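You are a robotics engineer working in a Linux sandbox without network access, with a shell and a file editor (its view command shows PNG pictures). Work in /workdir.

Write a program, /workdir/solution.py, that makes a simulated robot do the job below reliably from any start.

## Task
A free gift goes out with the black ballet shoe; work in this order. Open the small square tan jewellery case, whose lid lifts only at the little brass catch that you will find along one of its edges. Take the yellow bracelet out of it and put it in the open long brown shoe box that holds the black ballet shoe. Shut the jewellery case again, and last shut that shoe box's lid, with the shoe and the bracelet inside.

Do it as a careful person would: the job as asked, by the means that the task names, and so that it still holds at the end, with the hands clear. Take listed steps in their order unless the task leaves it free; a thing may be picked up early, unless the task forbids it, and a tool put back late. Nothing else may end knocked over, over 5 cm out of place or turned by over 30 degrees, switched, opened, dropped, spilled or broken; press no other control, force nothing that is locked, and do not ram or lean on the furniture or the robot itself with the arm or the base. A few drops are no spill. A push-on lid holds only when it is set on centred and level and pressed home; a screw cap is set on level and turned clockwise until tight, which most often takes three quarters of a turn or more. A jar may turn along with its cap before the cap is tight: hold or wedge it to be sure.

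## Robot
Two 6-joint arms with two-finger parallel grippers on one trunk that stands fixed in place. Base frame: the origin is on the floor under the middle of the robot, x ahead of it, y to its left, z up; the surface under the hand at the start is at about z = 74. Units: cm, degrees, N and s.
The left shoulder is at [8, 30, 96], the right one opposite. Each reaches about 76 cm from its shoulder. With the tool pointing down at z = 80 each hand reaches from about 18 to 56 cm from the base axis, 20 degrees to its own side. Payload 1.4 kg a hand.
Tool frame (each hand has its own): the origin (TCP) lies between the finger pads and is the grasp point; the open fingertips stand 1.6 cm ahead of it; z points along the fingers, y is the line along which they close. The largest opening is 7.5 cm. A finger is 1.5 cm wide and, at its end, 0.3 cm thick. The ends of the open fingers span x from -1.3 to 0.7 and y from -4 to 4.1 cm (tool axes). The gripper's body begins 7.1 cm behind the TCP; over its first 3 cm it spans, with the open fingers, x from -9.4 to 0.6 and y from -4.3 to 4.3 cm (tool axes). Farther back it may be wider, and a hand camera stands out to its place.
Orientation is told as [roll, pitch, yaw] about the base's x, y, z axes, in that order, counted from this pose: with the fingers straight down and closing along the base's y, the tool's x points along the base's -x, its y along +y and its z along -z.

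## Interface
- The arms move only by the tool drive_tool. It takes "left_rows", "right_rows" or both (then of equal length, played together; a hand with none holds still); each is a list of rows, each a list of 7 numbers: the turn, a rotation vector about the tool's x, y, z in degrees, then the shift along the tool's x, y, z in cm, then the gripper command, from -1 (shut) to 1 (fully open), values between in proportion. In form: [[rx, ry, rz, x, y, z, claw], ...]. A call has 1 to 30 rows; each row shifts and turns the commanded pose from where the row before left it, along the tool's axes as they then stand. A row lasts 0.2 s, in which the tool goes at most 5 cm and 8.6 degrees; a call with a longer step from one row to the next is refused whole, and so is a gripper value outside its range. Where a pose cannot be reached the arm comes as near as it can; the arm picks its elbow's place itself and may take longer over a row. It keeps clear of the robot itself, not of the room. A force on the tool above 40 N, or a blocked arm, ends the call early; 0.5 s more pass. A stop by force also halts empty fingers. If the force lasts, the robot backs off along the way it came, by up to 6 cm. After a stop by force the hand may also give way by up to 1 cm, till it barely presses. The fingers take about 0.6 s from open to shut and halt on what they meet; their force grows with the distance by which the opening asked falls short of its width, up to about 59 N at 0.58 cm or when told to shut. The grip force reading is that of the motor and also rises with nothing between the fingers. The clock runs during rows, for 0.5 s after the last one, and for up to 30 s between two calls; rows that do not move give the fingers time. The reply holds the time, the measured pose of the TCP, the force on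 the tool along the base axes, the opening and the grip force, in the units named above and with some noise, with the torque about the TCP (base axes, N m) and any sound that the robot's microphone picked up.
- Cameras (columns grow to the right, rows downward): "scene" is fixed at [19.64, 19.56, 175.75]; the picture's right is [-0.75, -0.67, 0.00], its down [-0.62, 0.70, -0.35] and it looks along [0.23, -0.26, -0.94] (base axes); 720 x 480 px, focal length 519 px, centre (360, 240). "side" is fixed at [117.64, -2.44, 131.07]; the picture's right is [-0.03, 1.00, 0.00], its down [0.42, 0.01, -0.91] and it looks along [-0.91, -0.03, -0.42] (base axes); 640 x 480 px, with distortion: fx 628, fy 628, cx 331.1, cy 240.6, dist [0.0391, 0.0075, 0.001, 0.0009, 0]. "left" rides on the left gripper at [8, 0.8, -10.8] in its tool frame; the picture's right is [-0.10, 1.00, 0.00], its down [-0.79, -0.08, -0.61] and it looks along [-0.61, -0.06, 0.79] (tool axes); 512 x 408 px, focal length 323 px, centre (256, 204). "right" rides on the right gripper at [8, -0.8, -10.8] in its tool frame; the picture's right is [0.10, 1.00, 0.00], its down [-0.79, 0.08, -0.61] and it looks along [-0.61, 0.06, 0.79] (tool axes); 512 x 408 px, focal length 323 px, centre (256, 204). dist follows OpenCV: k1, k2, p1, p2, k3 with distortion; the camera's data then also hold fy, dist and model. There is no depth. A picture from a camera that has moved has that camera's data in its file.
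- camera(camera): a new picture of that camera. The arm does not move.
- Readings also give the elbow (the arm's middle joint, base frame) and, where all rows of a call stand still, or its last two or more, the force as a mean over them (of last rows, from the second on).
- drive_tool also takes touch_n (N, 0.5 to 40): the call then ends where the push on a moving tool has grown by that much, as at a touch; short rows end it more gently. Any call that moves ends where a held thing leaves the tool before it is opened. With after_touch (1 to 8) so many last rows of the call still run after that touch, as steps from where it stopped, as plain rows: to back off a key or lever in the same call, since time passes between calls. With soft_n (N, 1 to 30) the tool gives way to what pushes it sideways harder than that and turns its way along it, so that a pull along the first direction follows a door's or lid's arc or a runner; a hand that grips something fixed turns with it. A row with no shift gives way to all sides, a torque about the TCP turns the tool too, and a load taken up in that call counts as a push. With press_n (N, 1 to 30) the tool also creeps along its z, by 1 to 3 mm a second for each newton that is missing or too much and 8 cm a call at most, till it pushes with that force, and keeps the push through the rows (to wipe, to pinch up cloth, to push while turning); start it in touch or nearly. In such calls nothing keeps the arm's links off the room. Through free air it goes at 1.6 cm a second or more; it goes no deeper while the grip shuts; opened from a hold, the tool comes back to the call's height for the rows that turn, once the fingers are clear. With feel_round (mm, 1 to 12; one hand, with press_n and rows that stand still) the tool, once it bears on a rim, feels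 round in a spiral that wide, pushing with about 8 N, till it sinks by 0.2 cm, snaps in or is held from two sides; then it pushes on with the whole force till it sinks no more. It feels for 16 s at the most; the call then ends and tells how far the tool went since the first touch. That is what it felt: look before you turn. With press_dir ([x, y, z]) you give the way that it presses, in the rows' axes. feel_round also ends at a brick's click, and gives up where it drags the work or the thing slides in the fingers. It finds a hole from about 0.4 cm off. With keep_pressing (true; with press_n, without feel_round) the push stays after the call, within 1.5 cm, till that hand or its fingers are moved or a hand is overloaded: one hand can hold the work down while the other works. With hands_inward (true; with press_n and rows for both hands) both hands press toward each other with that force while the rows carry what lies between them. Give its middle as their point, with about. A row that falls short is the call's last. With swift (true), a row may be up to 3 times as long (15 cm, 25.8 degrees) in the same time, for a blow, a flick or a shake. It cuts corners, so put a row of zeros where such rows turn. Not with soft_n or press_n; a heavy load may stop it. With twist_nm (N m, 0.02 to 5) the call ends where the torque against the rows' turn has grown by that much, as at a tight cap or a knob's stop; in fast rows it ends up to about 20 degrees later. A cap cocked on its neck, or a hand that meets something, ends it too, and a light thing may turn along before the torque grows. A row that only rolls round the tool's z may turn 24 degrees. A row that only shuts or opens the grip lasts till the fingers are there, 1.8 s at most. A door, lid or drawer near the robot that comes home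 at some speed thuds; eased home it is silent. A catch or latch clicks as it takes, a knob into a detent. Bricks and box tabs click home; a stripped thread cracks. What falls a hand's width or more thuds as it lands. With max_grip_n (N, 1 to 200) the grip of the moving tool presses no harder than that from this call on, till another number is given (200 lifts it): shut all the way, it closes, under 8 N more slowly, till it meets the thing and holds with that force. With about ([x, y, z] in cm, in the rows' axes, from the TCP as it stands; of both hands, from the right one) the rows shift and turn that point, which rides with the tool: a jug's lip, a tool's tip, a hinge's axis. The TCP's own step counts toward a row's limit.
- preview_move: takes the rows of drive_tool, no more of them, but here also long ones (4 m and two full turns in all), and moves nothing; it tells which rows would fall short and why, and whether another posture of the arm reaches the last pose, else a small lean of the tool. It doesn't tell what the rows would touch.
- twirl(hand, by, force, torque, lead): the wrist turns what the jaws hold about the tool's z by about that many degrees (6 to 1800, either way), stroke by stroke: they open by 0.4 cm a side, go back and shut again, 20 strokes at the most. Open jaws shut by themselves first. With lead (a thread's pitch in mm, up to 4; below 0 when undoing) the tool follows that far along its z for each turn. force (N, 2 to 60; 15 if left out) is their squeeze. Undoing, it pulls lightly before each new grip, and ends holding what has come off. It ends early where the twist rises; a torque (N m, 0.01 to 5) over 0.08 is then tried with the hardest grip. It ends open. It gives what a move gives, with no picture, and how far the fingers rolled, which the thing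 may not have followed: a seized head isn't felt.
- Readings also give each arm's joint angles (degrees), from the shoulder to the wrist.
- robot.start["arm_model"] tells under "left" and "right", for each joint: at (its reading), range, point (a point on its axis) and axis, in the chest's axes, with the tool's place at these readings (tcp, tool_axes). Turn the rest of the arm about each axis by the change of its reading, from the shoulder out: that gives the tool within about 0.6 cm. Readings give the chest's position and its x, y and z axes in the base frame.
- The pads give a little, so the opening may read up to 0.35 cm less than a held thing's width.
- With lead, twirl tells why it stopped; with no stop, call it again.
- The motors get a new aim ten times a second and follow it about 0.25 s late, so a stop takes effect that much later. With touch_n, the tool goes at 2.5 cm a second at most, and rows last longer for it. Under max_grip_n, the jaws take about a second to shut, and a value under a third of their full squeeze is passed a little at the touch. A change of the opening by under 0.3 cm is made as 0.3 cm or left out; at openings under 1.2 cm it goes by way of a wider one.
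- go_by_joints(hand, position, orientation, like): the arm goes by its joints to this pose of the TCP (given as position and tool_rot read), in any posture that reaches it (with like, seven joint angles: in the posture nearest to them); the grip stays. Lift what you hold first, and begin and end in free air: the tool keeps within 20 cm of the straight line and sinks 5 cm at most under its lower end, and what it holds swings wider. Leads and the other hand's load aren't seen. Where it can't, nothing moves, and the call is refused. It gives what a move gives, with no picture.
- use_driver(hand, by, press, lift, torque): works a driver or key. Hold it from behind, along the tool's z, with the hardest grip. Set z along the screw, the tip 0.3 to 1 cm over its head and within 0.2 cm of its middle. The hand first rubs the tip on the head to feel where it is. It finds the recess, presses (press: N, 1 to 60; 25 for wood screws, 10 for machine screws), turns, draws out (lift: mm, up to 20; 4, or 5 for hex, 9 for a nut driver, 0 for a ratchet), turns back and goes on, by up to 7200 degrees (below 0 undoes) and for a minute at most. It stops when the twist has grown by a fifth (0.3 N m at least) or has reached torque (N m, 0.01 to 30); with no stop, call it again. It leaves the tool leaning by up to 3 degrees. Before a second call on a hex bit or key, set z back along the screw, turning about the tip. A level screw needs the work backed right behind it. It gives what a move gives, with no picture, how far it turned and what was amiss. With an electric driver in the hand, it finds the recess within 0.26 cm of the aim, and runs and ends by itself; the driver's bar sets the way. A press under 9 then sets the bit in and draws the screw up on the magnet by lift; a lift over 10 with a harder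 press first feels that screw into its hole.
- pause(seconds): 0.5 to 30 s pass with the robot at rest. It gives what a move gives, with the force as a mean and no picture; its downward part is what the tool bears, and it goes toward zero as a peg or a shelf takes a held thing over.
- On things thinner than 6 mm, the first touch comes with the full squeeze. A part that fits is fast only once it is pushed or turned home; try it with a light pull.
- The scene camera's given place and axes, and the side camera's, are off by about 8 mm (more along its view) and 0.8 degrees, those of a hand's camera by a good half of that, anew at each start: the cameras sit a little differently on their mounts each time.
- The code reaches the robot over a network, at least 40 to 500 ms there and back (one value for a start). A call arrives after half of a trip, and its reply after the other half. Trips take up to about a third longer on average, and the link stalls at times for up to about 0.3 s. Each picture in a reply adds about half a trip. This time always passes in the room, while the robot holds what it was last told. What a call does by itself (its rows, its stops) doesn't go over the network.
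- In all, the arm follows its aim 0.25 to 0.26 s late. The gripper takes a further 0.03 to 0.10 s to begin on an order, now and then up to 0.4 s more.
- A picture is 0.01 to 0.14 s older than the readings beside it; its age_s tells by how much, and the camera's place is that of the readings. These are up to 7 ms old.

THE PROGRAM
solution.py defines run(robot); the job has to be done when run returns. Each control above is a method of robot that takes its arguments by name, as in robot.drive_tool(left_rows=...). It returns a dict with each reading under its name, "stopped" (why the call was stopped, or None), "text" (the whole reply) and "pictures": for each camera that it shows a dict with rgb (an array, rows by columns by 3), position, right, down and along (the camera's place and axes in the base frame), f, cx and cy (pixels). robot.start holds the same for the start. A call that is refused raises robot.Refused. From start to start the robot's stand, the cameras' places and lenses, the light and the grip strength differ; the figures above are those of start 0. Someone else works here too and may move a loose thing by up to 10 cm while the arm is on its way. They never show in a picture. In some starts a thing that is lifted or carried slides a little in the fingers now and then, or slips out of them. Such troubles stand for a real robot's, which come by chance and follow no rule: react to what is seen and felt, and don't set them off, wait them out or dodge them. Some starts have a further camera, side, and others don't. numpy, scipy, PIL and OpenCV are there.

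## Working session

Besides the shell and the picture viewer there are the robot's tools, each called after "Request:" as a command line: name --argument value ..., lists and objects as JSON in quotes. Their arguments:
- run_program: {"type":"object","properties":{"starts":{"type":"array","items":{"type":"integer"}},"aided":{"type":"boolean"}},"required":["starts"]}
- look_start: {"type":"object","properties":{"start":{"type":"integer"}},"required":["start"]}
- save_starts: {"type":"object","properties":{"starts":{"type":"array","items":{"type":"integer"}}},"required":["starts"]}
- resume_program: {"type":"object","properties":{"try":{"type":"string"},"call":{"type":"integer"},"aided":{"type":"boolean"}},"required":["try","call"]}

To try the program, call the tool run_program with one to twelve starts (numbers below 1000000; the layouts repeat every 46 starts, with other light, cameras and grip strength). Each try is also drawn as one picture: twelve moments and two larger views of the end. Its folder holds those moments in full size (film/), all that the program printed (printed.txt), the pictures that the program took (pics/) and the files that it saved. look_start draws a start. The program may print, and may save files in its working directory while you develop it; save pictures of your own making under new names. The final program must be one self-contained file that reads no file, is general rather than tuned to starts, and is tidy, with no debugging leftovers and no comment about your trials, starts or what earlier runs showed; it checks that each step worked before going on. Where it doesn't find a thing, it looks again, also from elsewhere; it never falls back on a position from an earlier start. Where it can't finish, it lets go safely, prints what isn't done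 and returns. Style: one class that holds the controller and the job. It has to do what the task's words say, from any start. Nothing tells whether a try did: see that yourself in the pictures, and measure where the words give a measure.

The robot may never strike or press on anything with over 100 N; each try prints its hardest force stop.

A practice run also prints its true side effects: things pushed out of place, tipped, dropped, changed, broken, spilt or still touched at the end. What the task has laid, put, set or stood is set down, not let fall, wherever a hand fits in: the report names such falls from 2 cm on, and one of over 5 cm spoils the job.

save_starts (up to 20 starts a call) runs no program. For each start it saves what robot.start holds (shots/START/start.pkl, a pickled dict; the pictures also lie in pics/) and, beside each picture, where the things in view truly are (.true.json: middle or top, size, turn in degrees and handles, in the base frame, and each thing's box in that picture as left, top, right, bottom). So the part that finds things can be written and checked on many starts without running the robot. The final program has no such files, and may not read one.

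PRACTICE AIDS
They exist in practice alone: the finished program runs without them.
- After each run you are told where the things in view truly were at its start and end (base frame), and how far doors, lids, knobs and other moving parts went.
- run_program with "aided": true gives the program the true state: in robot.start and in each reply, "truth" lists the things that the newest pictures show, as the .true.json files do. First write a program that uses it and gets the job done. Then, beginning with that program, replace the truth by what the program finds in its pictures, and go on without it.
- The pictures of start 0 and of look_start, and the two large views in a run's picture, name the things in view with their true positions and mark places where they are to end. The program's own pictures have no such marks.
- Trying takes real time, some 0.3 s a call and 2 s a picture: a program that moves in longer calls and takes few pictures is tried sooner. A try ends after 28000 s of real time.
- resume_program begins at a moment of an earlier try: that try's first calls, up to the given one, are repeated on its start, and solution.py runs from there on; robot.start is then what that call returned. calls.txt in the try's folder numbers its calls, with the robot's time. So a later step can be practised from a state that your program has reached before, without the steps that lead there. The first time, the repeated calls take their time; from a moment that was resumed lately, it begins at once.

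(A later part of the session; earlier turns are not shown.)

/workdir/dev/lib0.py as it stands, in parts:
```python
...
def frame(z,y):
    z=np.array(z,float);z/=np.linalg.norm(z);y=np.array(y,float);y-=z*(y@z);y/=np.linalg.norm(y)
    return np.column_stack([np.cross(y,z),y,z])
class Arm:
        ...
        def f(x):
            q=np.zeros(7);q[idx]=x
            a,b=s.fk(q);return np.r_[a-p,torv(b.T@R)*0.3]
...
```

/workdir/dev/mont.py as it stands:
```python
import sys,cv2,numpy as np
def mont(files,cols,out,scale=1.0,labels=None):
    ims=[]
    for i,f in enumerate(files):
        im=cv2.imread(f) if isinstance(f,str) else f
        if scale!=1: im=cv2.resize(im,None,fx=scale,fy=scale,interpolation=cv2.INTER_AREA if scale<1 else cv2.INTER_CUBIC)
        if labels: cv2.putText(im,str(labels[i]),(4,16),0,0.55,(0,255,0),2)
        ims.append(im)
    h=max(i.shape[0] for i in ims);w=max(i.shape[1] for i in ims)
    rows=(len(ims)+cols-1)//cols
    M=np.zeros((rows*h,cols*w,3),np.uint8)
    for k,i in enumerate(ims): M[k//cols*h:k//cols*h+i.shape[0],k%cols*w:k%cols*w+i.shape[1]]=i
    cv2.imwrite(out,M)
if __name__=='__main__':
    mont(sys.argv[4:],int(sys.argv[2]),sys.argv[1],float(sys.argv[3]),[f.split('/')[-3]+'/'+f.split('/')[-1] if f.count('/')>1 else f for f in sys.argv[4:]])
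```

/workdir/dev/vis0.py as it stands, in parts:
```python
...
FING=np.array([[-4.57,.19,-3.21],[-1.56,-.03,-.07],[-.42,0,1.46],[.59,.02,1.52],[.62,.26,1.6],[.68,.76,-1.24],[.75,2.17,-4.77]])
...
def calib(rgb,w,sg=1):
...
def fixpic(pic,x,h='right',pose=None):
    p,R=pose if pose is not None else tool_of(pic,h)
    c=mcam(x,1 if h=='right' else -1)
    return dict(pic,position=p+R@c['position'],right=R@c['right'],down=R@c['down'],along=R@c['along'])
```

```bash
cd /workdir/runs/005_start1; head -32 printed.txt | cut -c1-170;  python3 ../../dev/mont.py ../../dev/m1.png 3 1.0 b0.png c.png d.png e.png s65.png s100.png
```

```text
over t 3.4 p [ 47.99 -28.51  85.68] err [-0.01 -0.09  0.28] [-0.3 -0.2 -0.4] F [-2.9, 0.8, -1.0] w 7.5 0.1 stop None 
[ 47.69 -19.99  74.5 ] [ 3.04  2.91 -3.12] 0.1251054113846724 0.9142857142857143
near t 5.1 p [ 47.62 -28.03  81.53] err [0.01 0.15 0.33] [-0.6 -0.5  0.2] F [-4.6, 0.9, 2.5] w 4.9 0.2 stop None 
    settle 0 [-0.01 -0.15 -0.33] [ 0.64  0.51 -0.2 ]
    settle 1 [ 0.2  -0.    0.17] [ 0.06 -0.25 -0.14]
    settle 2 [-0.03  0.05 -0.  ] [-0.01 -0.02 -0.04]
[ 47.96 -19.94  74.82] [ 3.94  3.5  -2.89] 0.21417726837248036 0.7210526315789474
tab in tool [ 0.34 -0.27  4.26]
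near t 7.5 p [ 47.98 -27.7   79.63] err [ 0.11 -0.32  0.49] [-0.5 -0.7 -0.1] F [-1.9, -1.2, 1.7] w 4.9 0.1 stop None 
    settle 0 [-0.11  0.32 -0.49] [0.53 0.73 0.12]
    settle 1 [ 0.09 -0.03  0.01] [-0.05 -0.01  0.06]
    settle 2 [ 0.12 -0.04  0.05] [-0.06 -0.08  0.09]
    settle 3 [-0.04 -0.09  0.08] [-0.06 -0.08  0.09]
    settle 4 [-0.03 -0.07  0.08] [-0.06 -0.08  0.09]
    settle 5 [-0.03 -0.08  0.07] [-0.06 -0.08 -0.01]
[ 47.99 -19.89  74.81] [ 3.67  3.62 -2.67] 0.24729481835983766 0.45685279187817257
tab in tool [-0.46 -0.05  2.14]
near t 13.0 p [ 48.32 -26.62  78.65] err [ 0.42 -0.19  0.63] [ 0.1 -1.  -0.2] F [1.0, -2.0, 0.8] w 4.9 0.0 stop None 
    settle 0 [-0.42  0.19 -0.63] [-0.13  1.03  0.19]
    settle 1 [0.05 0.12 0.08] [0.18 0.05 0.2 ]
    settle 2 [ 0.03 -0.    0.07] [0.18 0.05 0.1 ]
[ 48.02 -19.56  74.67] [ 3.79  3.62 -2.84] 0.1936242567346197 0.3804878048780488
tab in tool [-0.74 -0.04  1.03]
   TRUTH s0 [('jewelry case lid', [48.0, -19.9, 78.0], -0.0, None, ''), ('bracelet', [48.0, -19.8, 74.9], 0, -90.0, [7.5, 7.5, 1.0]), ('long shoe box lid', [41.0, 6.4, 90
shut t 18.1 p [ 47.79 -26.37  77.8 ] err [ 0.18 -0.19  0.22] [-0.1  0.  -0.2] F [-4.8, 0.2, 0.7] w 2.56 14.4 stop None 
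arc10 t 19.6 p [ 47.6  -26.1   79.02] err [-0.01 -0.06 -0.55] [ 0.5  0.1 -0.2] F [6.1, -2.6, -1.4] w 2.56 15.2 stop None 
   TRUTH s10 [('jewelry case lid', [47.9, -19.6, 78.5], 6.5, None, ''), ('bracelet', [47.9, -19.7, 74.9], 0, -91.0, [7.5, 7.5, 1.0]), ('long shoe box lid', [41.0, 6.4, 90
arc25 t 21.4 p [ 47.31 -25.34  81.55] err [-0.3  -0.14 -0.88] [ 0.3  0.6 -0.2] F [4.7, -0.5, -2.6] w 2.56 15.5 stop None 
   TRUTH s25 [('jewelry case lid', [47.7, -19.0, 79.7], 20.3, None, ''), ('bracelet', [47.7, -19.7, 74.9], 0, -91.0, [7.5, 7.5, 1.0]), ('long shoe box lid', [41.0, 6.4, 9
arc45 t 23.7 p [ 47.18 -23.09  85.54] err [-0.43 -0.11 -0.17] [ 0.4  0.6 -0.2] F [0.0, -1.0, -2.2] w 2.56 15.3 stop None 
   TRUTH s45 [('jewelry case lid', [47.6, -17.8, 81.5], 45.8, None, ''), ('bracelet', [47.7, -19.9, 75.1], 1, -92.0, [7.5, 7.5, 1.0]), ('long shoe box lid', [41.0, 6.4, 9
arc65 t 25.9 p [ 47.29 -19.78  87.88] err [-0.32 -0.01 -0.16] [ 1.   0.9 -0.3] F [-11.2, -7.0, -2.9] w 2.56 15.2 stop None 
```

View /workdir/dev/m1.png

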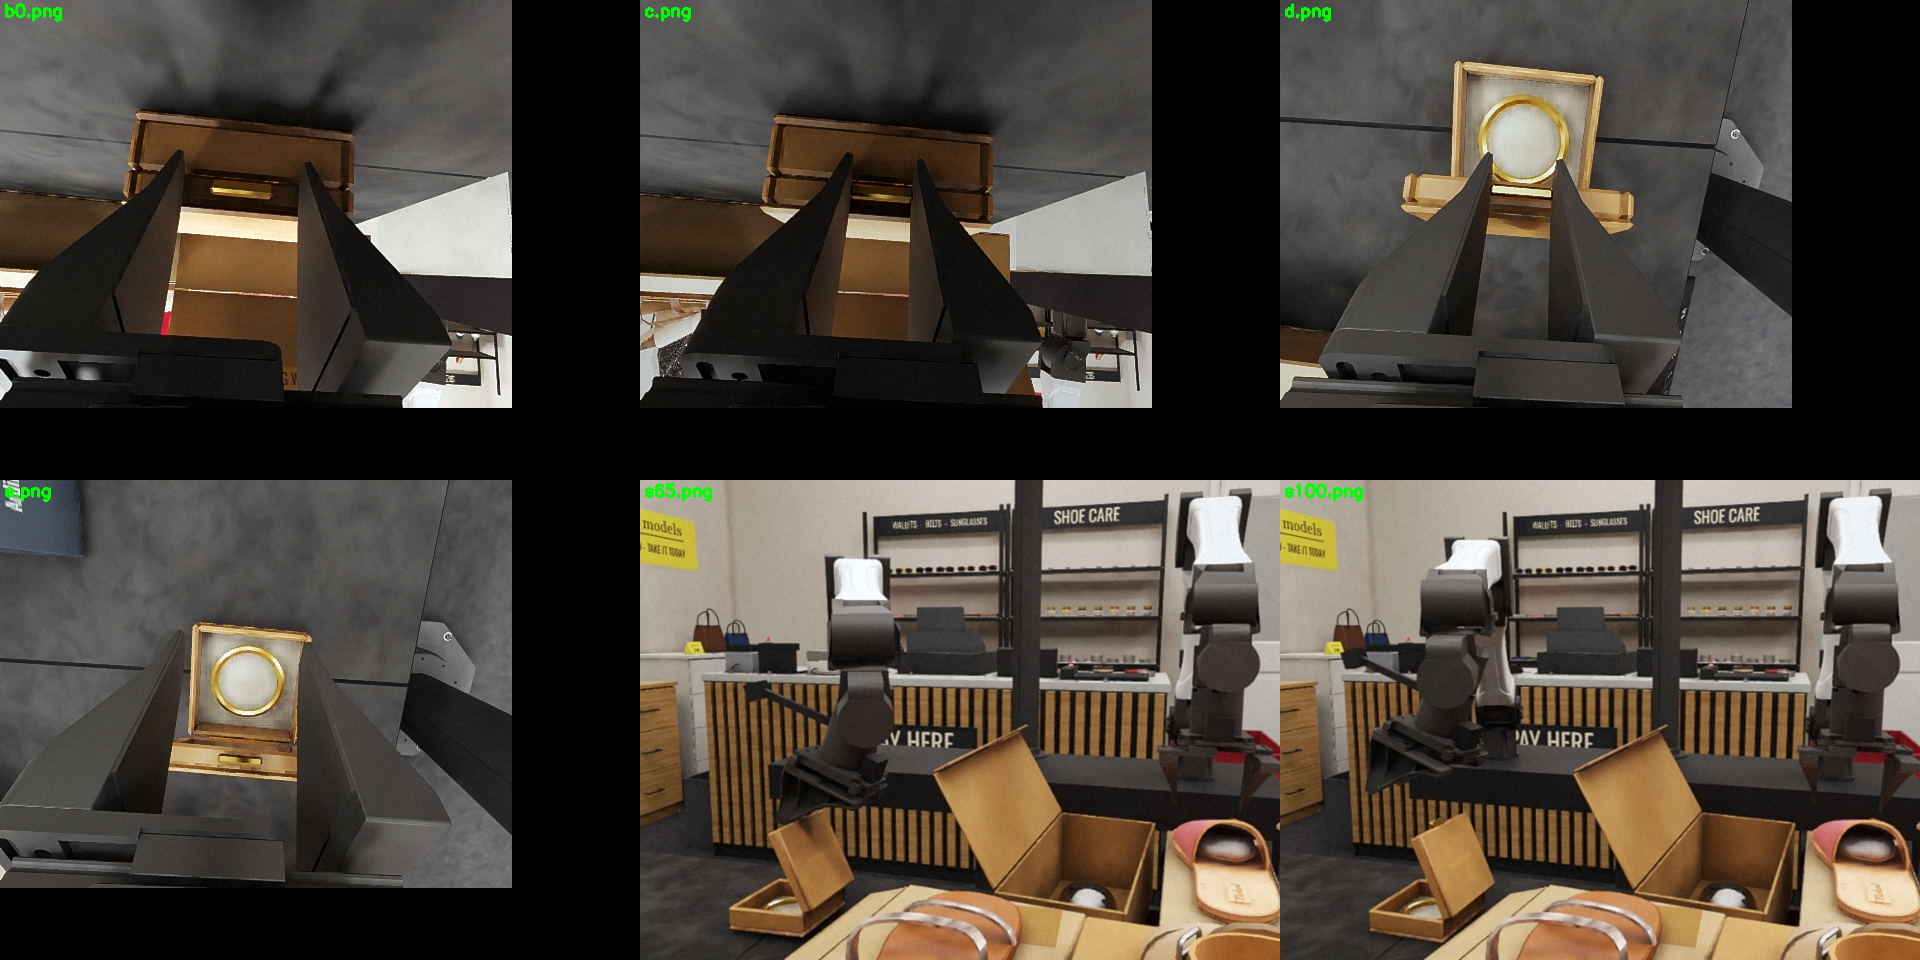

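```bash
cd /workdir
cat > dev/t5.py <<'E'
exec(open('dev/lib0.py').read());exec(open('dev/vis0.py').read())
from mont import mont
np.set_printoptions(precision=2,suppress=True)
x=calib(pickle.load(open('shots/1/start.pkl','rb'))['pictures']['right']['rgb'],7.5)
pic=fixpic(pickle.load(open('runs/005_start1/d.pkl','rb'))['pic'],x)
# PnP on rim corners picked from the picture
im=pic['rgb'][:,:,::-1]
cv2.imwrite('dev/m1.png',cv2.resize(im[50:245,110:365],None,fx=5,fy=5,interpolation=cv2.INTER_CUBIC))
E
python3 dev/t5.py
```

```text
(no output)
```

View /workdir/dev/m1.png

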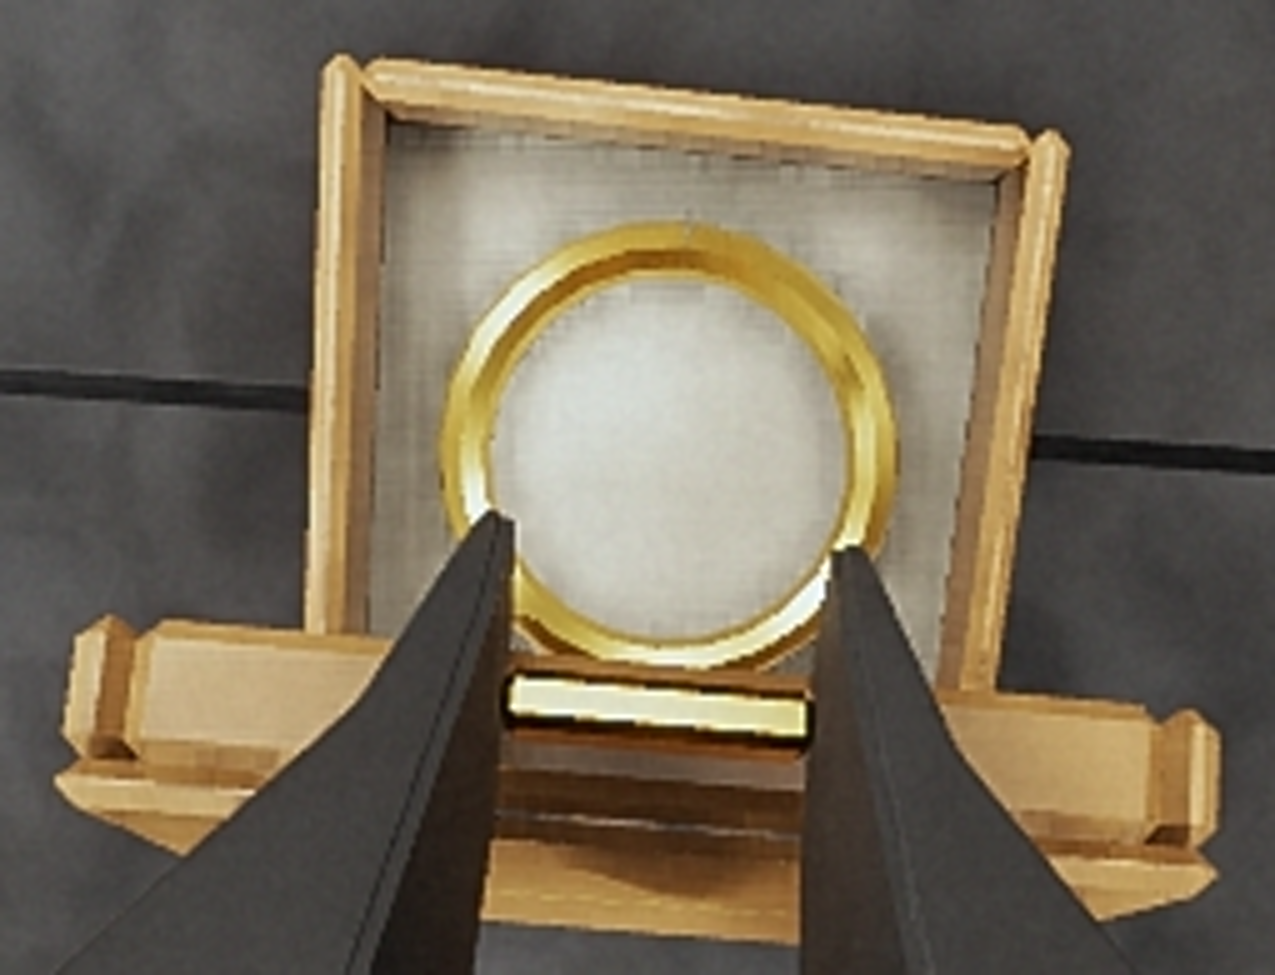

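```bash
cd /workdir; cat > dev/p_head.py <<'E'
"""Moves the bracelet from the jewellery case into the shoe box and shuts both.

The right hand works the case; it passes the bracelet to the left hand, which works
the shoe box. Units are cm, degrees and N.

Case and shoe box are both hinged boxes. The state of one is [x, y, z, yaw, lid]: the
middle of its underside, its turn about the vertical and the lid's angle. In its own
frame x runs along the hinge, y from the lid's free edge to the hinge, and z up.
"""
import itertools

import cv2
import numpy as np
from scipy.ndimage import gaussian_filter, map_coordinates
from scipy.optimize import least_squares

X, Y, Z = np.eye(3)
TABLE_Z = 74.0

CASE_HALF, CASE_RIM, CASE_LID = 5.0, 2.8, 1.45
CASE_HINGE = np.array([0.0, CASE_HALF, CASE_RIM])
CASE_FLOOR = 0.4
CATCH = np.array([0.0, -5.42, 3.4])
CATCH_WIDTH = 2.55

BOX_HALF_LENGTH, BOX_HALF_WIDTH, BOX_RIM = 15.4, 6.4, 10.2
BOX_HINGE = np.array([0.0, 6.5, 10.3])
BOX_WALL, BOX_LID_WIDTH, BOX_LIP = 0.3, 13.2, 2.0

RING_RADIUS, RING_WALL, RING_HEIGHT = 3.05, 0.8, 1.0

OPEN = 7.5
FINGERTIP = np.array([0.1, 0.0, 1.55])
# One finger's outline as its hand camera sees it, from the pad's far edge round the tip
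# (tool axes, y counted outward from the pad), and the samples taken on each stretch.
FINGER = np.array([[-4.57, 0.19, -3.21], [-1.56, -0.03, -0.07], [-0.42, 0.0, 1.46],
                   [0.59, 0.02, 1.52], [0.62, 0.26, 1.6], [0.68, 0.76, -1.24],
                   [0.75, 2.17, -4.77]])
FINGER_SAMPLES = (14, 8, 5, 2, 14, 14)
# The right hand camera's nominal place and axes (right, down, along) in the tool frame.
CAMERA_PLACE = np.array([8.0, -0.8, -10.8])
CAMERA_AXES = np.array([[0.0974, 0.9953, 0.0], [-0.787, 0.077, -0.6122],
                        [-0.6093, 0.0597, 0.7907]])
ROWS_PER_CALL = 30


def unit(v):
    return v / np.linalg.norm(v, axis=-1, keepdims=True)


def turn(vector):
    """Rotation matrix of a rotation vector."""
    return cv2.Rodrigues(np.radians(np.asarray(vector, float)))[0]


def turn_vector(matrix):
    return np.degrees(cv2.Rodrigues(matrix)[0].ravel())


def attitude(yaw, pitch=0.0, roll=0.0):
    """Tool axes as columns; a negative pitch points the fingers toward the heading."""
    return turn(Z * yaw) @ turn(Y * pitch) @ turn(X * roll) @ np.diag([-1.0, 1.0, -1.0])


def heading(vector):
    return np.degrees(np.arctan2(vector[1], vector[0]))


def wrap(angle):
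    return (angle + 180.0) % 360.0 - 180.0


def placed(state, points):
    """Points of a hinged box's own frame in the base frame."""
    return np.asarray(points) @ turn(Z * state[3]).T + state[:3]


def local(state, points):
    return (np.asarray(points) - state[:3]) @ turn(Z * state[3])


def swung(points, hinge, angle):
    """Points of a shut lid, once it is opened by the angle."""
    return (np.asarray(points) - hinge) @ turn(-X * angle).T + hinge


def chamfered(low, high, bevel=0.12):
    corners = []
    for upper in itertools.product((False, True), repeat=3):
        corner, inward = np.where(upper, high, low), np.where(upper, -bevel, bevel)
        corners += [corner + inward * (1 - axis) for axis in np.eye(3)]
    return np.array(corners)


def along(start, end, count):
    """Evenly spread points on a line, and the line's direction at each."""
    start, end = np.asarray(start, float), np.asarray(end, float)
    share = (np.arange(count)[:, None] + 0.5) / count
    return start + share * (end - start), np.tile(unit(end - start), (count, 1))


def project(view, points):
    seen = (np.asarray(points) - view["place"]) @ view["axes"].T
    return view["centre"] + view["f"] * seen[..., :2] / np.maximum(seen[..., 2:], 1e-3)


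def project_edge(view, points, ahead):
    """Pixels of edge points, and the normals there, given a point a little ahead of each."""
    pixels = project(view, points)
    tangents = unit(project(view, ahead) - pixels + 1e-12)
    return pixels, tangents[:, ::-1] * [1, -1]


def sample(image, pixels, outside=0.0):
    return map_coordinates(image, [pixels[..., 1], pixels[..., 0]], order=1, cval=outside)


def is_free(view, pixels):
    """Whether pixels lie in the picture and off the camera's own gripper."""
    return sample(view["free"], pixels) > 0.9


def plan_view(view, image, middle, half, step, outside=0.0):
    """An image redrawn on the level plane through the middle; rows run along x."""
    ticks = np.arange(-half, half + step / 2, step)
    points = middle + ticks[:, None, None] * X + ticks[None, :, None] * Y
    pixels = project(view, points)
    values = np.where(is_free(view, pixels), sample(image, pixels), outside)
    return values.astype(np.float32), points


def tan_image(view):
    """High on tan leather and brown card, lit or shaded, and low on grey."""
    return view["rgb"][..., 0] - 0.7 * view["rgb"][..., 2]


def gold_image(view):
    """From 0 to 1: how yellow, rather than tan or grey, each pixel is."""
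    red, green, blue = np.moveaxis(view["rgb"], 2, 0)
    yellow = (green - blue - 0.9 * np.abs(red - green)) / (green + 40)
    return np.clip((yellow - 0.12) / 0.18, 0, 1)


def nearest_peaks(response, offsets):
    """Offset and height of the highest peak in each row of a response."""
    rows = np.arange(len(response))
    top = response.argmax(1).clip(1, len(offsets) - 2)
    before, peak, after = (response[rows, top + k] for k in (-1, 0, 1))
    shift = 0.5 * (before - after) / np.minimum(before - 2 * peak + after, -1e-9)
    return offsets[top] + np.clip(shift, -1, 1) * (offsets[1] - offsets[0]), peak


def step_response(image, floor):
    """Response to an image falling along the normal; 1 means a clear edge."""
    def respond(pixels, normals):
        return (sample(image, pixels - normals) - sample(image, pixels + normals)) / floor
    return respond


def align(view, edges, respond, guess, sigma, reaches):
    """Fits a model's edges to a picture.

    edges(x) picks the samples that show at the parameters x, and returns a function that
    gives their pixels and normals for any parameters. Returns the fitted parameters and
    the share of the samples that lie on an edge of the picture.
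    """
    guess = np.asarray(guess, float)
    x = guess.copy()
    for reach in reaches:
        drawn = edges(x)
        pixels, normals = drawn(x)
        free = is_free(view, pixels)
        if free.sum() < 20:
            return x, 0.0
        offsets = np.arange(-reach, reach + 0.1, 0.5)
        line = pixels[:, None] + offsets[:, None] * normals[:, None]
        response = respond(line, normals[:, None]) * is_free(view, line)
        offset, height = nearest_peaks(response * (1 - 0.3 * (offsets / reach) ** 2), offsets)
        goal = pixels + offset[:, None] * normals
        weight = np.clip(2 * height - 0.6, 0, 1) * free
        scale = max(reach / 6, 0.6)

        def misses(trial):
            return ((drawn(trial)[0] - goal) * normals).sum(1)

        def residuals(trial):
            damped = misses(trial) / scale
            damped *= np.sqrt(np.log1p(damped ** 2 + 1e-9) / (damped ** 2 + 1e-9))
            return np.r_[damped * weight, 2 * (trial - guess) / sigma]

        x = least_squares(residuals, x, x_scale=sigma, max_nfev=15).x
    return x, ((np.abs(misses(x)) < 1.5) & (weight > 0.3)).sum() / free.sum()


E
cat > dev/p_motion.py <<'E'
class GiftPacker:
    """Controller and job. A step that can't be finished raises RuntimeError."""

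    def __init__(self, robot):
        self.robot = robot
        self.state = robot.start
        self.chest = np.array(robot.start["chest position"], float)
        self.model = robot.start["arm_model"]
        # Per hand: the turn from its attitude as read to the true one, its commanded pose
        # (as read), its commanded opening, and its camera's offset from the nominal mount.
        self.skew = {hand: np.eye(3) for hand in self.model}
        self.aim = {hand: self.pose(hand) for hand in self.model}
        self.opening = {hand: OPEN for hand in self.model}
        self.mount = {hand: np.zeros(6) for hand in self.model}
        self.case = None
        self.box = None

    # ---------------------------------------------------------------- arms

    def pose(self, hand):
        roll, pitch, yaw = self.state[hand + "_tool_rot"]
        return (np.array(self.state[hand + "_position"], float),
                self.skew[hand] @ attitude(yaw, pitch, roll))

    def width(self, hand):
        return self.state[hand + "_gripper_width"]

    def joints(self, hand):
        return np.array(self.state[hand + "_joint angles"], float)

    def forward(self, hand, joints):
        """Tool pose at these joint angles, and each joint's point and axis."""
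        arm = self.model[hand]
        axes, shift, points, lines = np.eye(3), self.chest, [], []
        for angle, at, point, axis in zip(joints, arm["at"], arm["point"], arm["axis"]):
            points.append(axes @ point + shift)
            lines.append(axes @ axis)
            axes = axes @ turn(np.array(axis) * (angle - at))
            shift = points[-1] - axes @ point
        tool = self.skew[hand] @ axes @ np.array(arm["tool_axes"]).T
        return axes @ arm["tcp"] + shift, tool, np.array(points), np.array(lines)

    def solve(self, hand, place, axes):
        """Joint angles for a tool pose, clear of the limits and of a straight elbow, or None."""
        arm = self.model[hand]
        low, high = np.array(arm["range"], float).T
        margin = np.where(high > low, 3.0, 0.0)
        low, high = low + margin, high - margin
        low[3] = 28.0
        swing = heading(place - self.chest - arm["point"][0]) * arm["axis"][0][2]
        joints = np.array([swing, 35.0, 0.0, 90.0, 30.0, 90.0, 0.0])
        for _ in range(60):
            tip, tool, points, lines = self.forward(hand, joints)
            miss = np.r_[place - tip, 20 * np.radians(turn_vector(axes @ tool.T))]
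            if np.linalg.norm(miss) < 0.1:
                return joints
            jacobian = np.c_[np.cross(lines, tip - points), 20 * lines].T
            change = np.degrees(jacobian.T @ np.linalg.solve(jacobian @ jacobian.T + 4 * np.eye(6), miss))
            joints = np.clip(joints + change * min(1, 25 / np.abs(change).max()), low, high)
        return None

    def first_reachable(self, hand, paths, purpose):
        for path in paths:
            if all(self.solve(hand, *pose) is not None for pose in (path[0], path[len(path) // 2], path[-1])):
                return path
        raise RuntimeError(f"the {hand} hand can't reach far enough to {purpose}")

    def move(self, hand, path, opening=None, step=2.5, wait=0, **options):
        """Drives a hand through poses; returns why it was stopped, or None."""
        if opening is not None:
            self.opening[hand] = opening
        claw = 2 * self.opening[hand] / OPEN - 1
        rows = []
        place, axes = self.aim[hand]
        for goal, goal_axes in path:
            spin = turn_vector(axes.T @ self.skew[hand].T @ goal_axes)
            count = int(max(np.linalg.norm(goal - place) / step, np.linalg.norm(spin) / 7)) + 1
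            for _ in range(count):
                rows.append([*(spin / count), *(axes.T @ (goal - place) / count), claw])
                axes = axes @ turn(spin / count)
            place = goal
        rows += [[0, 0, 0, 0, 0, 0, claw]] * wait
        self.aim[hand] = place, axes
        for first in range(0, len(rows), ROWS_PER_CALL):
            batch = np.array(rows[first:first + ROWS_PER_CALL], float).tolist()
            self.state = self.robot.drive_tool(**{hand + "_rows": batch}, **options)
            if self.state["stopped"]:
                place, axes = self.pose(hand)
                self.aim[hand] = place, self.skew[hand].T @ axes
                return self.state["stopped"]
        return None

    def aimed(self, hand):
        place, axes = self.aim[hand]
        return place, self.skew[hand] @ axes

    def shift(self, hand, offset, **options):
        place, axes = self.aimed(hand)
        return self.move(hand, [(place + offset, axes)], **options)

    def travel(self, hand, place, axes, opening=None):
        """A long move through free air, evenly in the joints, so that no limit is met."""
        start, end = self.joints(hand), self.solve(hand, place, axes)
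        path = []
        if end is not None:
            count = int(np.abs(end - start).max() / 6) + 1
            path = [self.forward(hand, start + (end - start) * k / count)[:2] for k in range(1, count)]
        return self.move(hand, path + [(place, axes)], opening, step=3.5)

    def settle(self, hand, place, axes, within=0.12):
        """Works off what the joints' friction leaves between the tool and a pose."""
        for _ in range(5):
            now, now_axes = self.pose(hand)
            miss, spin = place - now, turn_vector(axes @ now_axes.T)
            if np.linalg.norm(miss) < within and np.linalg.norm(spin) < 1.5:
                return
            aim, aim_axes = self.aimed(hand)
            if np.linalg.norm(aim + 0.8 * miss - place) > 2.0:
                return
            if self.move(hand, [(aim + 0.8 * miss, turn(0.6 * spin) @ aim_axes)]):
                return

    def arrive(self, hand, place, axes, within=0.12, **options):
        stopped = self.move(hand, [(place, axes)], **options)
        if not stopped:
            self.settle(hand, place, axes, within)
        return stopped

    def grip(self, hand, force):
        """Shuts the fingers and returns their opening."""
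        self.move(hand, [], opening=0.0, wait=7, max_grip_n=force)
        return self.width(hand)

    def spread(self, hand, opening):
        self.move(hand, [], opening=opening, wait=4)

    # ---------------------------------------------------------------- cameras

    @staticmethod
    def mounted(hand, offset):
        """Place and axes of a hand's camera in the tool frame."""
        mirror = np.array([1, 1 if hand == "right" else -1, 1])
        axes = CAMERA_AXES * mirror * np.array([[mirror[1]], [1], [1]])
        return {"place": CAMERA_PLACE * mirror + offset[:3], "axes": axes @ turn(offset[3:]).T}

    def view(self, camera):
        """A new picture, with the camera's calibrated pose and a mask of its own gripper."""
        picture = self.robot.camera(camera=camera)["pictures"][camera]
        rgb, focal = np.asarray(picture["rgb"]), picture["f"]
        if np.any(picture.get("dist", 0)):
            lens = np.array([[focal, 0, picture["cx"]], [0, picture.get("fy", focal), picture["cy"]], [0, 0, 1]])
            plain = np.array([[focal, 0, picture["cx"]], [0, focal, picture["cy"]], [0, 0, 1]])
            rgb = cv2.undistort(rgb, lens, np.asarray(picture["dist"], float), None, plain)
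        view = {"rgb": cv2.GaussianBlur(rgb.astype(np.float32), (0, 0), 0.7), "f": focal,
                "centre": np.array([picture["cx"], picture["cy"]]) - 0.5,
                "free": np.ones(rgb.shape[:2], np.float32),
                "place": np.array(picture["position"], float),
                "axes": np.array([picture[k] for k in ("right", "down", "along")], float)}
        if camera in self.model:
            view.update(self.mounted(camera, self.mount[camera]))
            self.mask_gripper(view, self.width(camera))
            place, axes = self.pose(camera)
            view.update(place=place + axes @ view["place"], axes=view["axes"] @ axes.T, tool=place)
        return view

    @staticmethod
    def mask_gripper(view, opening):
        outline = np.r_[[[-7.0, 0.2, -6.0]], FINGER, [[0.75, 3.2, -7.1], [0.75, 0.0, -8.5]]]
        shapes = [outline * [1, side, 1] + Y * side * opening / 2 for side in (-1, 1)]
        shapes.append([[0.6, -12, -6.2], [0.6, 12, -6.2], [0.6, 12, -12], [0.6, -12, -12]])
        for shape in shapes:
            corners = project(view, shape).round().astype(np.int32)
            cv2.fillPoly(view["free"], [corners], 0)
            cv2.polylines(view["free"], [corners], True, 0, 7)

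    def calibrate(self, hand):
        """Finds how the camera sits on its mount from the outline of the fingers."""
        view = dict(self.view(hand), **self.mounted(hand, np.zeros(6)))
        view["free"] = np.ones_like(view["free"])
        stretches = []
        for side in (-1, 1):
            outline = FINGER * [1, side, 1] + Y * side * self.width(hand) / 2
            for start, end, count in zip(outline, outline[1:], FINGER_SAMPLES):
                stretches.append(along(*(start, end)[::side], count))
        points, tangents = (np.concatenate(part) for part in zip(*stretches))

        def drawn(offset):
            return project_edge(dict(view, **self.mounted(hand, offset)), points, points + 0.01 * tangents)

        dark = -np.log(view["rgb"].sum(2) + 40)
        slope_v, slope_u = np.gradient(gaussian_filter(dark, 1.3))
        normals = drawn(np.zeros(6))[1]
        seen = (points - view["place"]) @ view["axes"].T
        ticks = np.arange(-1.6, 1.61, 0.08)
        best, guess = -np.inf, None
        for depth in np.arange(-2.4, 2.41, 0.15):
            u, v = ((view["centre"][k] + view["f"] * (seen[:, k] - ticks[:, None]) / (seen[:, 2] - depth))
                    .round().astype(int).clip(0, dark.shape[1 - k] - 1) for k in (0, 1))
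            fall = -slope_u[v[None], u[:, None]] * normals[:, 0] - slope_v[v[None], u[:, None]] * normals[:, 1]
            score = fall.clip(-0.02, 0.06).mean(2)
            if score.max() > best:
                i, j = np.unravel_index(score.argmax(), score.shape)
                best, guess = score.max(), np.r_[np.array([ticks[i], ticks[j], depth]) @ view["axes"], 0, 0, 0]
        offset, share = align(view, lambda _: drawn, step_response(dark, 0.1), guess,
                              np.array([1, 1, 1, 0.6, 0.6, 0.6]), (5, 3, 2))
        if share > 0.6:
            self.mount[hand] = offset
        return share > 0.6

    def look_at(self, hand, target, yaw, distance, leans=(0, 10, 20, 30, 40)):
        """Points a hand's camera at a place, just above the open fingertips, and takes a view."""
        camera = self.mounted(hand, self.mount[hand])
        spot = camera["place"] + distance * unit(np.array([0, -0.2, 1]) @ camera["axes"])
        poses = [[(target - attitude(yaw, -lean) @ spot, attitude(yaw, -lean))] for lean in leans]
        self.travel(hand, *self.first_reachable(hand, poses, "take a look")[0], opening=OPEN)
        return self.view(hand)

    @staticmethod
    def tilted(view, tilt):
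        """The view of a hand that is turned a little about its grasp point."""
        if "tool" not in view:
            return view
        axes = turn(tilt)
        return dict(view, place=view["tool"] + axes @ (view["place"] - view["tool"]), axes=view["axes"] @ axes.T)

E
cat > dev/p_case_vis.py <<'E'
    # ---------------------------------------------------------------- seeing the case

    def fit_case(self, view, guess, sigma, reaches):
        """Fits the case's outline. The parameters are its state and the hand's tilt about x and y."""
        half = np.array([CASE_HALF, CASE_HALF, 0])
        base = chamfered(-half, half + Z * CASE_RIM)
        lid = chamfered(Z * CASE_RIM - half, half + Z * (CASE_RIM + CASE_LID))

        def world(x, points, on_lid):
            return placed(x, np.where(on_lid, swung(points, CASE_HINGE, x[4]), points))

        def edges(x):
            seen = self.tilted(view, [*x[5:], 0])
            pixels = [project(seen, world(x, part, part is lid)).astype(np.float32) for part in (base, lid)]
            hulls = [cv2.convexHull(part, returnPoints=False)[:, 0] for part in pixels]
            samples = [(base[0], X, False)]
            for k, part in enumerate((base, lid)):
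                other = pixels[1 - k][hulls[1 - k]]
                for a, b in zip(hulls[k], np.roll(hulls[k], -1)):
                    count = int(min(np.linalg.norm(pixels[k][a] - pixels[k][b]), 300) / 4)
                    if count < 2:
                        continue
                    points, tangents = along(part[a], part[b], count)
                    for point, tangent, pixel in zip(points, tangents, project(seen, world(x, points, k == 1))):
                        if cv2.pointPolygonTest(other, tuple(pixel), True) < 0.7:
                            samples.append((point, tangent, k == 1))
            points, tangents, on_lid = (np.array(part) for part in zip(*samples))
            return lambda trial: project_edge(self.tilted(view, [*trial[5:], 0]),
                                              world(trial, points, on_lid[:, None]),
                                              world(trial, points + 0.01 * tangents, on_lid[:, None]))

        return align(view, edges, step_response(tan_image(view), 20), np.r_[guess, 0, 0], np.array(sigma), reaches)

    @staticmethod
    def tan_squares(view, middle, half, count=4):
        """The likeliest places and turns of a lone tan square of the case's size."""
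        step = 0.5
        tan, points = plan_view(view, np.clip((tan_image(view) - 50) / 25, 0, 1), middle, half, step, 0.4)
        ticks = np.arange(-10, 10.1, step)
        grid = ticks[:, None, None] * X + ticks[None, :, None] * Y
        yaws, scores = np.arange(-45, 45, 7.5), []
        for yaw in yaws:
            size = np.abs(grid @ turn(Z * yaw)).max(2)
            inside, around = size < CASE_HALF - 0.3, np.abs(size - CASE_HALF - 1.7) < 1.1
            scores.append(cv2.filter2D(tan, -1, inside / inside.sum() - around / around.sum()))
        scores, found = np.array(scores), []
        for _ in range(count):
            k, i, j = np.unravel_index(scores.argmax(), scores.shape)
            if scores[k, i, j] < 0.4:
                break
            found.append((points[i, j], yaws[k]))
            scores[:, np.linalg.norm(points - points[i, j], axis=2) < 5] = 0
        return found

    def search_shut_case(self, view, middle, half):
        """The shut case's state, with the yaw still open to quarter turns, and the hand's tilt; or None."""
        top = CASE_RIM + CASE_LID
        by_hand = "tool" in view
        sigma = [3, 3, 2 if by_hand else 0.3, 10, 0.01, 4, 4]
        fits = [self.fit_case(view, [*(place - Z * top), yaw, 0], sigma, (16, 10, 6, 3, 3) if by_hand else (7, 4, 2))
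                for place, yaw in self.tan_squares(view, middle + Z * top, half)]
        best, share = max(fits, key=lambda fit: fit[1], default=(None, 0))
        return best if share > 0.65 else None

    @staticmethod
    def catch_side(view, case):
        """The case's yaw with the catch where its own frame has it, or None if that isn't plain."""
        contrasts = []
        for quarter in range(4):
            state = case + [0, 0, 0, 90 * quarter, 0]
            colours = []
            for middle in (0, -2.3, 2.3):
                patch = [CATCH + [middle + a, b, 0.15] for a in np.linspace(-0.6, 0.6, 5) for b in (-0.2, 0)]
                pixels = project(view, placed(state, patch))
                pixels = pixels[is_free(view, pixels)]
                if len(pixels):
                    colours.append([sample(plane, pixels).mean() for plane in np.moveaxis(view["rgb"], 2, 0)])
            colours = np.array(colours)
            contrasts.append(np.linalg.norm(colours[1:] - colours[0], axis=1).min() if len(colours) == 3 else 0)
        second, best = np.argsort(contrasts)[-2:]
        if contrasts[best] > max(30, 2 * contrasts[second]):
            return wrap(case[3] + 90 * best)
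        return None

    def adopt(self, hand, fit):
        """Takes over the hand's tilt from a fit and returns the state in it."""
        self.skew[hand] = turn([*fit[5:], 0]) @ self.skew[hand]
        return fit[:5]

    def track_case(self, view, lids, slack=1.0):
        """Updates the case from a right hand view, trying these lid angles; tells whether it fitted."""
        sigma = [slack, slack, 0.7, 3 * slack, 15 if max(lids) else 0.01, 1.5, 1.5]
        fits = [self.fit_case(view, [*self.case[:4], lid], sigma, (20, 12, 6, 3, 3)) for lid in lids]
        best, share = max(fits, key=lambda fit: fit[1])
        if share > 0.55:
            self.case = self.adopt("right", best)
        return share > 0.55

    # ---------------------------------------------------------------- seeing the bracelet

    @staticmethod
    def ring_points(count=72):
        angles = np.linspace(0, 2 * np.pi, count, endpoint=False)
        return RING_RADIUS * np.c_[np.cos(angles), np.sin(angles), 0 * angles]

    def search_ring(self, view, middle, half):
        """The middle of a bracelet that lies flat near this place, at its height; or None."""
        step = 0.15 if half < 12 else 0.3
        gold, points = plan_view(view, gold_image(view), middle, half + 5, step, 0.2)
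        ticks = np.arange(-round(4.8 / step), round(4.8 / step) + 1) * step
        off = np.abs(np.hypot(ticks[:, None], ticks) - RING_RADIUS)
        band, beside = off < RING_WALL / 2, np.abs(off - RING_WALL - 0.3) < 0.35
        score = cv2.filter2D(gold, -1, band / band.sum() - beside / beside.sum())
        score[np.abs(points - middle).max(2) > half] = 0
        best = np.unravel_index(score.argmax(), score.shape)
        return points[best] if score[best] > 0.3 else None

    def fit_ring(self, view, middle, axes, sigma):
        """Refines the bracelet's middle and axes (z is its normal); also gives the share of it seen."""
        ring = self.ring_points() @ axes.T
        pixel = np.linalg.norm(middle - view["place"]) / view["f"]
        gold = gaussian_filter(gold_image(view), 0.25 * RING_WALL / pixel)

        def drawn(x):
            points = middle + x[:3] + ring @ turn(axes[:, :2] @ x[3:]).T
            pixels = project(view, points)
            tangents = unit(np.roll(pixels, 1, 0) - np.roll(pixels, -1, 0))
            return pixels, tangents[:, ::-1] * [1, -1]

        def respond(pixels, normals):
            across = normals * 0.8 * RING_WALL / pixel
            return (2 * sample(gold, pixels) - sample(gold, pixels - across) - sample(gold, pixels + across)) / 0.6

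        x, share = align(view, lambda _: drawn, respond, np.zeros(5), np.array(sigma),
                         [reach / pixel for reach in (1.2, 0.7, 0.5)])
        return middle + x[:3], turn(axes[:, :2] @ x[3:]) @ axes, share

E
cat > dev/t6.py <<'E'
import pickle,json,time
src=''.join(open(f'dev/{n}.py').read() for n in('p_head','p_motion','p_case_vis'));exec(src)
np.set_printoptions(precision=2,suppress=True,linewidth=200)
class Fake:
    def __init__(s,st): s.start=st;s.pics=dict(st['pictures'])
    def camera(s,camera): return {'pictures':s.pics}
if __name__=='__main__':
  errs=[]
  for n in range(46):
    st=pickle.load(open(f'shots/{n}/start.pkl','rb'));g=GiftPacker(Fake(st))
    tr=[t for t in json.load(open(f'shots/{n}/pics/000_scene.true.json'))['things'] if t['name']=='jewelry case'][0]['centre']
    t=time.time();ok=[g.calibrate(h) for h in('right','left')]
    v=g.view('scene');f=g.search_shut_case(v,np.array([50,-10,74.]),45)
    if f is None: print(n,'none');continue
    y=g.catch_side(v,f[:5]);errs.append(f[:4]-[*tr[:2],74,0])
    if not all(ok) or y is None or abs(y)>5: print(n,ok,errs[-1],y,round(time.time()-t,1))
  print(np.std(errs,0),np.abs(errs).max(0))
E
python3 dev/t6.py
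```

```text
5 [np.True_, np.False_] [ 0.19 -1.69  0.06  0.33] 0.3296452129059446 0.5
11 none
17 [np.True_, np.False_] [ 0.34  0.62 -0.09  0.4 ] 0.39566078691606776 0.4
25 [np.True_, np.True_] [ 0.26 -0.94  0.3   0.44] None 0.5
[0.93 1.01 0.13 0.52] [2.91 2.97 0.31 1.35]
```

```bash
cd /workdir; cat > dev/t7.py <<'E'
__name__='x';exec(open('dev/t6.py').read())
for n in (11,):
    st=pickle.load(open(f'shots/{n}/start.pkl','rb'));g=GiftPacker(Fake(st))
    v=g.view('scene')
    for p,yaw in g.tan_squares(v,np.array([50,-10,78.25]),45):
        print(p,yaw,g.fit_case(v,[*(p-Z*4.25),yaw,0],[3,3,.3,10,.01,4,4],(7,4,2)))
    u=project(v,[53,-20,78]).astype(int);print(v['rgb'][u[1],u[0]-45:u[0]+45:5].round().tolist())
L=[]
for n in range(46):
    st=pickle.load(open(f'shots/{n}/start.pkl','rb'));g=GiftPacker(Fake(st));v=g.view('scene')
    tr=[t for t in json.load(open(f'shots/{n}/pics/000_scene.true.json'))['things'] if t['name']=='jewelry case'][0]['centre']
    u=project(v,np.array(tr)+[0,0,2.8]).astype(int);u2=project(v,np.array(tr)+[2,10,-1.4]).astype(int);T=tan_image(v)
    L.append((round(T[u[1],u[0]]),round(T[u2[1],u2[0]])))
print(L)
E
python3 dev/t7.py
```

```text
[ 52.5  -20.    78.25] 0.0 (array([ 53.69, -20.36,  74.03,  -0.02,   0.  ,   0.  ,   0.  ]), np.float64(0.6491228070175439))
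[  5.   -41.    78.25] 0.0 (array([  6.03, -42.2 ,  74.02,   1.89,   0.  ,   0.  ,   0.  ]), np.float64(0.5))
[37.    7.5  78.25] -7.5 (array([37.07,  6.39, 74.  , -4.8 , -0.  ,  0.  ,  0.  ]), np.float64(0.32894736842105265))
[50.5   7.5  78.25] 7.5 (array([50.5 ,  7.81, 74.01, -5.37,  0.  ,  0.  ,  0.  ]), np.float64(0.43243243243243246))
[[54.0, 47.0, 42.0], [44.0, 38.0, 34.0], [88.0, 58.0, 30.0], [177.0, 124.0, 61.0], [212.0, 165.0, 104.0], [211.0, 164.0, 101.0], [211.0, 163.0, 101.0], [210.0, 162.0, 100.0], [206.0, 158.0, 96.0], [207.0, 160.0, 96.0], [212.0, 167.0, 97.0], [208.0, 159.0, 95.0], [207.0, 159.0, 95.0], [210.0, 161.0, 97.0], [210.0, 161.0, 98.0], [205.0, 156.0, 94.0], [177.0, 132.0, 76.0], [46.0, 38.0, 30.0]]
[(140, 30), (146, 34), (147, 29), (137, 25), (157, 33), (128, 21), (119, 27), (158, 38), (125, 27), (132, 19), (124, 26), (140, 28), (124, 18), (134, 24), (144, 30), (132, 26), (136, 27), (141, 27), (137, 29), (141, 27), (140, 30), (117, 20), (136, 26), (123, 23), (145, 35), (151, 27), (148, 29), (121, 21), (133, 23), (124, 19), (126, 22), (114, 14), (116, 20), (118, 28), (133, 33), (140, 34), (129, 22), (129, 24), (117, 25), (139, 27), (138, 25), (143, 22), (137, 25), (126, 28), (135, 25), (127, 23)]
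```

```bash
cd /workdir; cat > dev/dbg.py <<'E'
def draw_case(g,view,x,k=2):
    im=cv2.resize(view['rgb'][:,:,::-1].clip(0,255).astype(np.uint8),None,fx=k,fy=k,interpolation=cv2.INTER_CUBIC)
    v=g.tilted(view,[*x[5:7],0]) if len(x)>5 else view
    half=np.array([5.,5,0])
    for P in (chamfered(-half,half+Z*CASE_RIM),swung(chamfered(Z*CASE_RIM-half,half+Z*(CASE_RIM+CASE_LID)),CASE_HINGE,x[4])):
        u=((project(v,placed(x,P))+.5)*k).astype(np.int32);cv2.polylines(im,[cv2.convexHull(u)],True,(0,255,0))
    return im
def draw_pts(view,P,k=1,im=None,col=(0,0,255)):
    if im is None: im=cv2.resize(view['rgb'][:,:,::-1].clip(0,255).astype(np.uint8),None,fx=k,fy=k)
    for u in (project(view,P)+.5)*k:
        if abs(u).max()<5000: cv2.circle(im,tuple(u.astype(int)),1,col,-1)
    return im
E
cat > dev/t7.py <<'E'
__name__='x';exec(open('dev/t6.py').read());exec(open('dev/dbg.py').read())
from mont import mont
ims=[]
for n in (11,25,3):
    st=pickle.load(open(f'shots/{n}/start.pkl','rb'));g=GiftPacker(Fake(st))
    v=g.view('scene')
    p,yaw=g.tan_squares(v,np.array([50,-10,78.25]),45)[0]
    x,sh=g.fit_case(v,[*(p-Z*4.25),yaw,0],[3,3,.3,10,.01,4,4],(7,4,2));print(sh)
    u=(project(v,p)*4).astype(int);ims.append(draw_case(g,v,x,4)[u[1]-220:u[1]+220,u[0]-220:u[0]+220])
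mont(ims,3,'dev/m1.png')
E
python3 dev/t7.py
```

```text
0.6491228070175439
0.8833333333333333
0.9180327868852459
```

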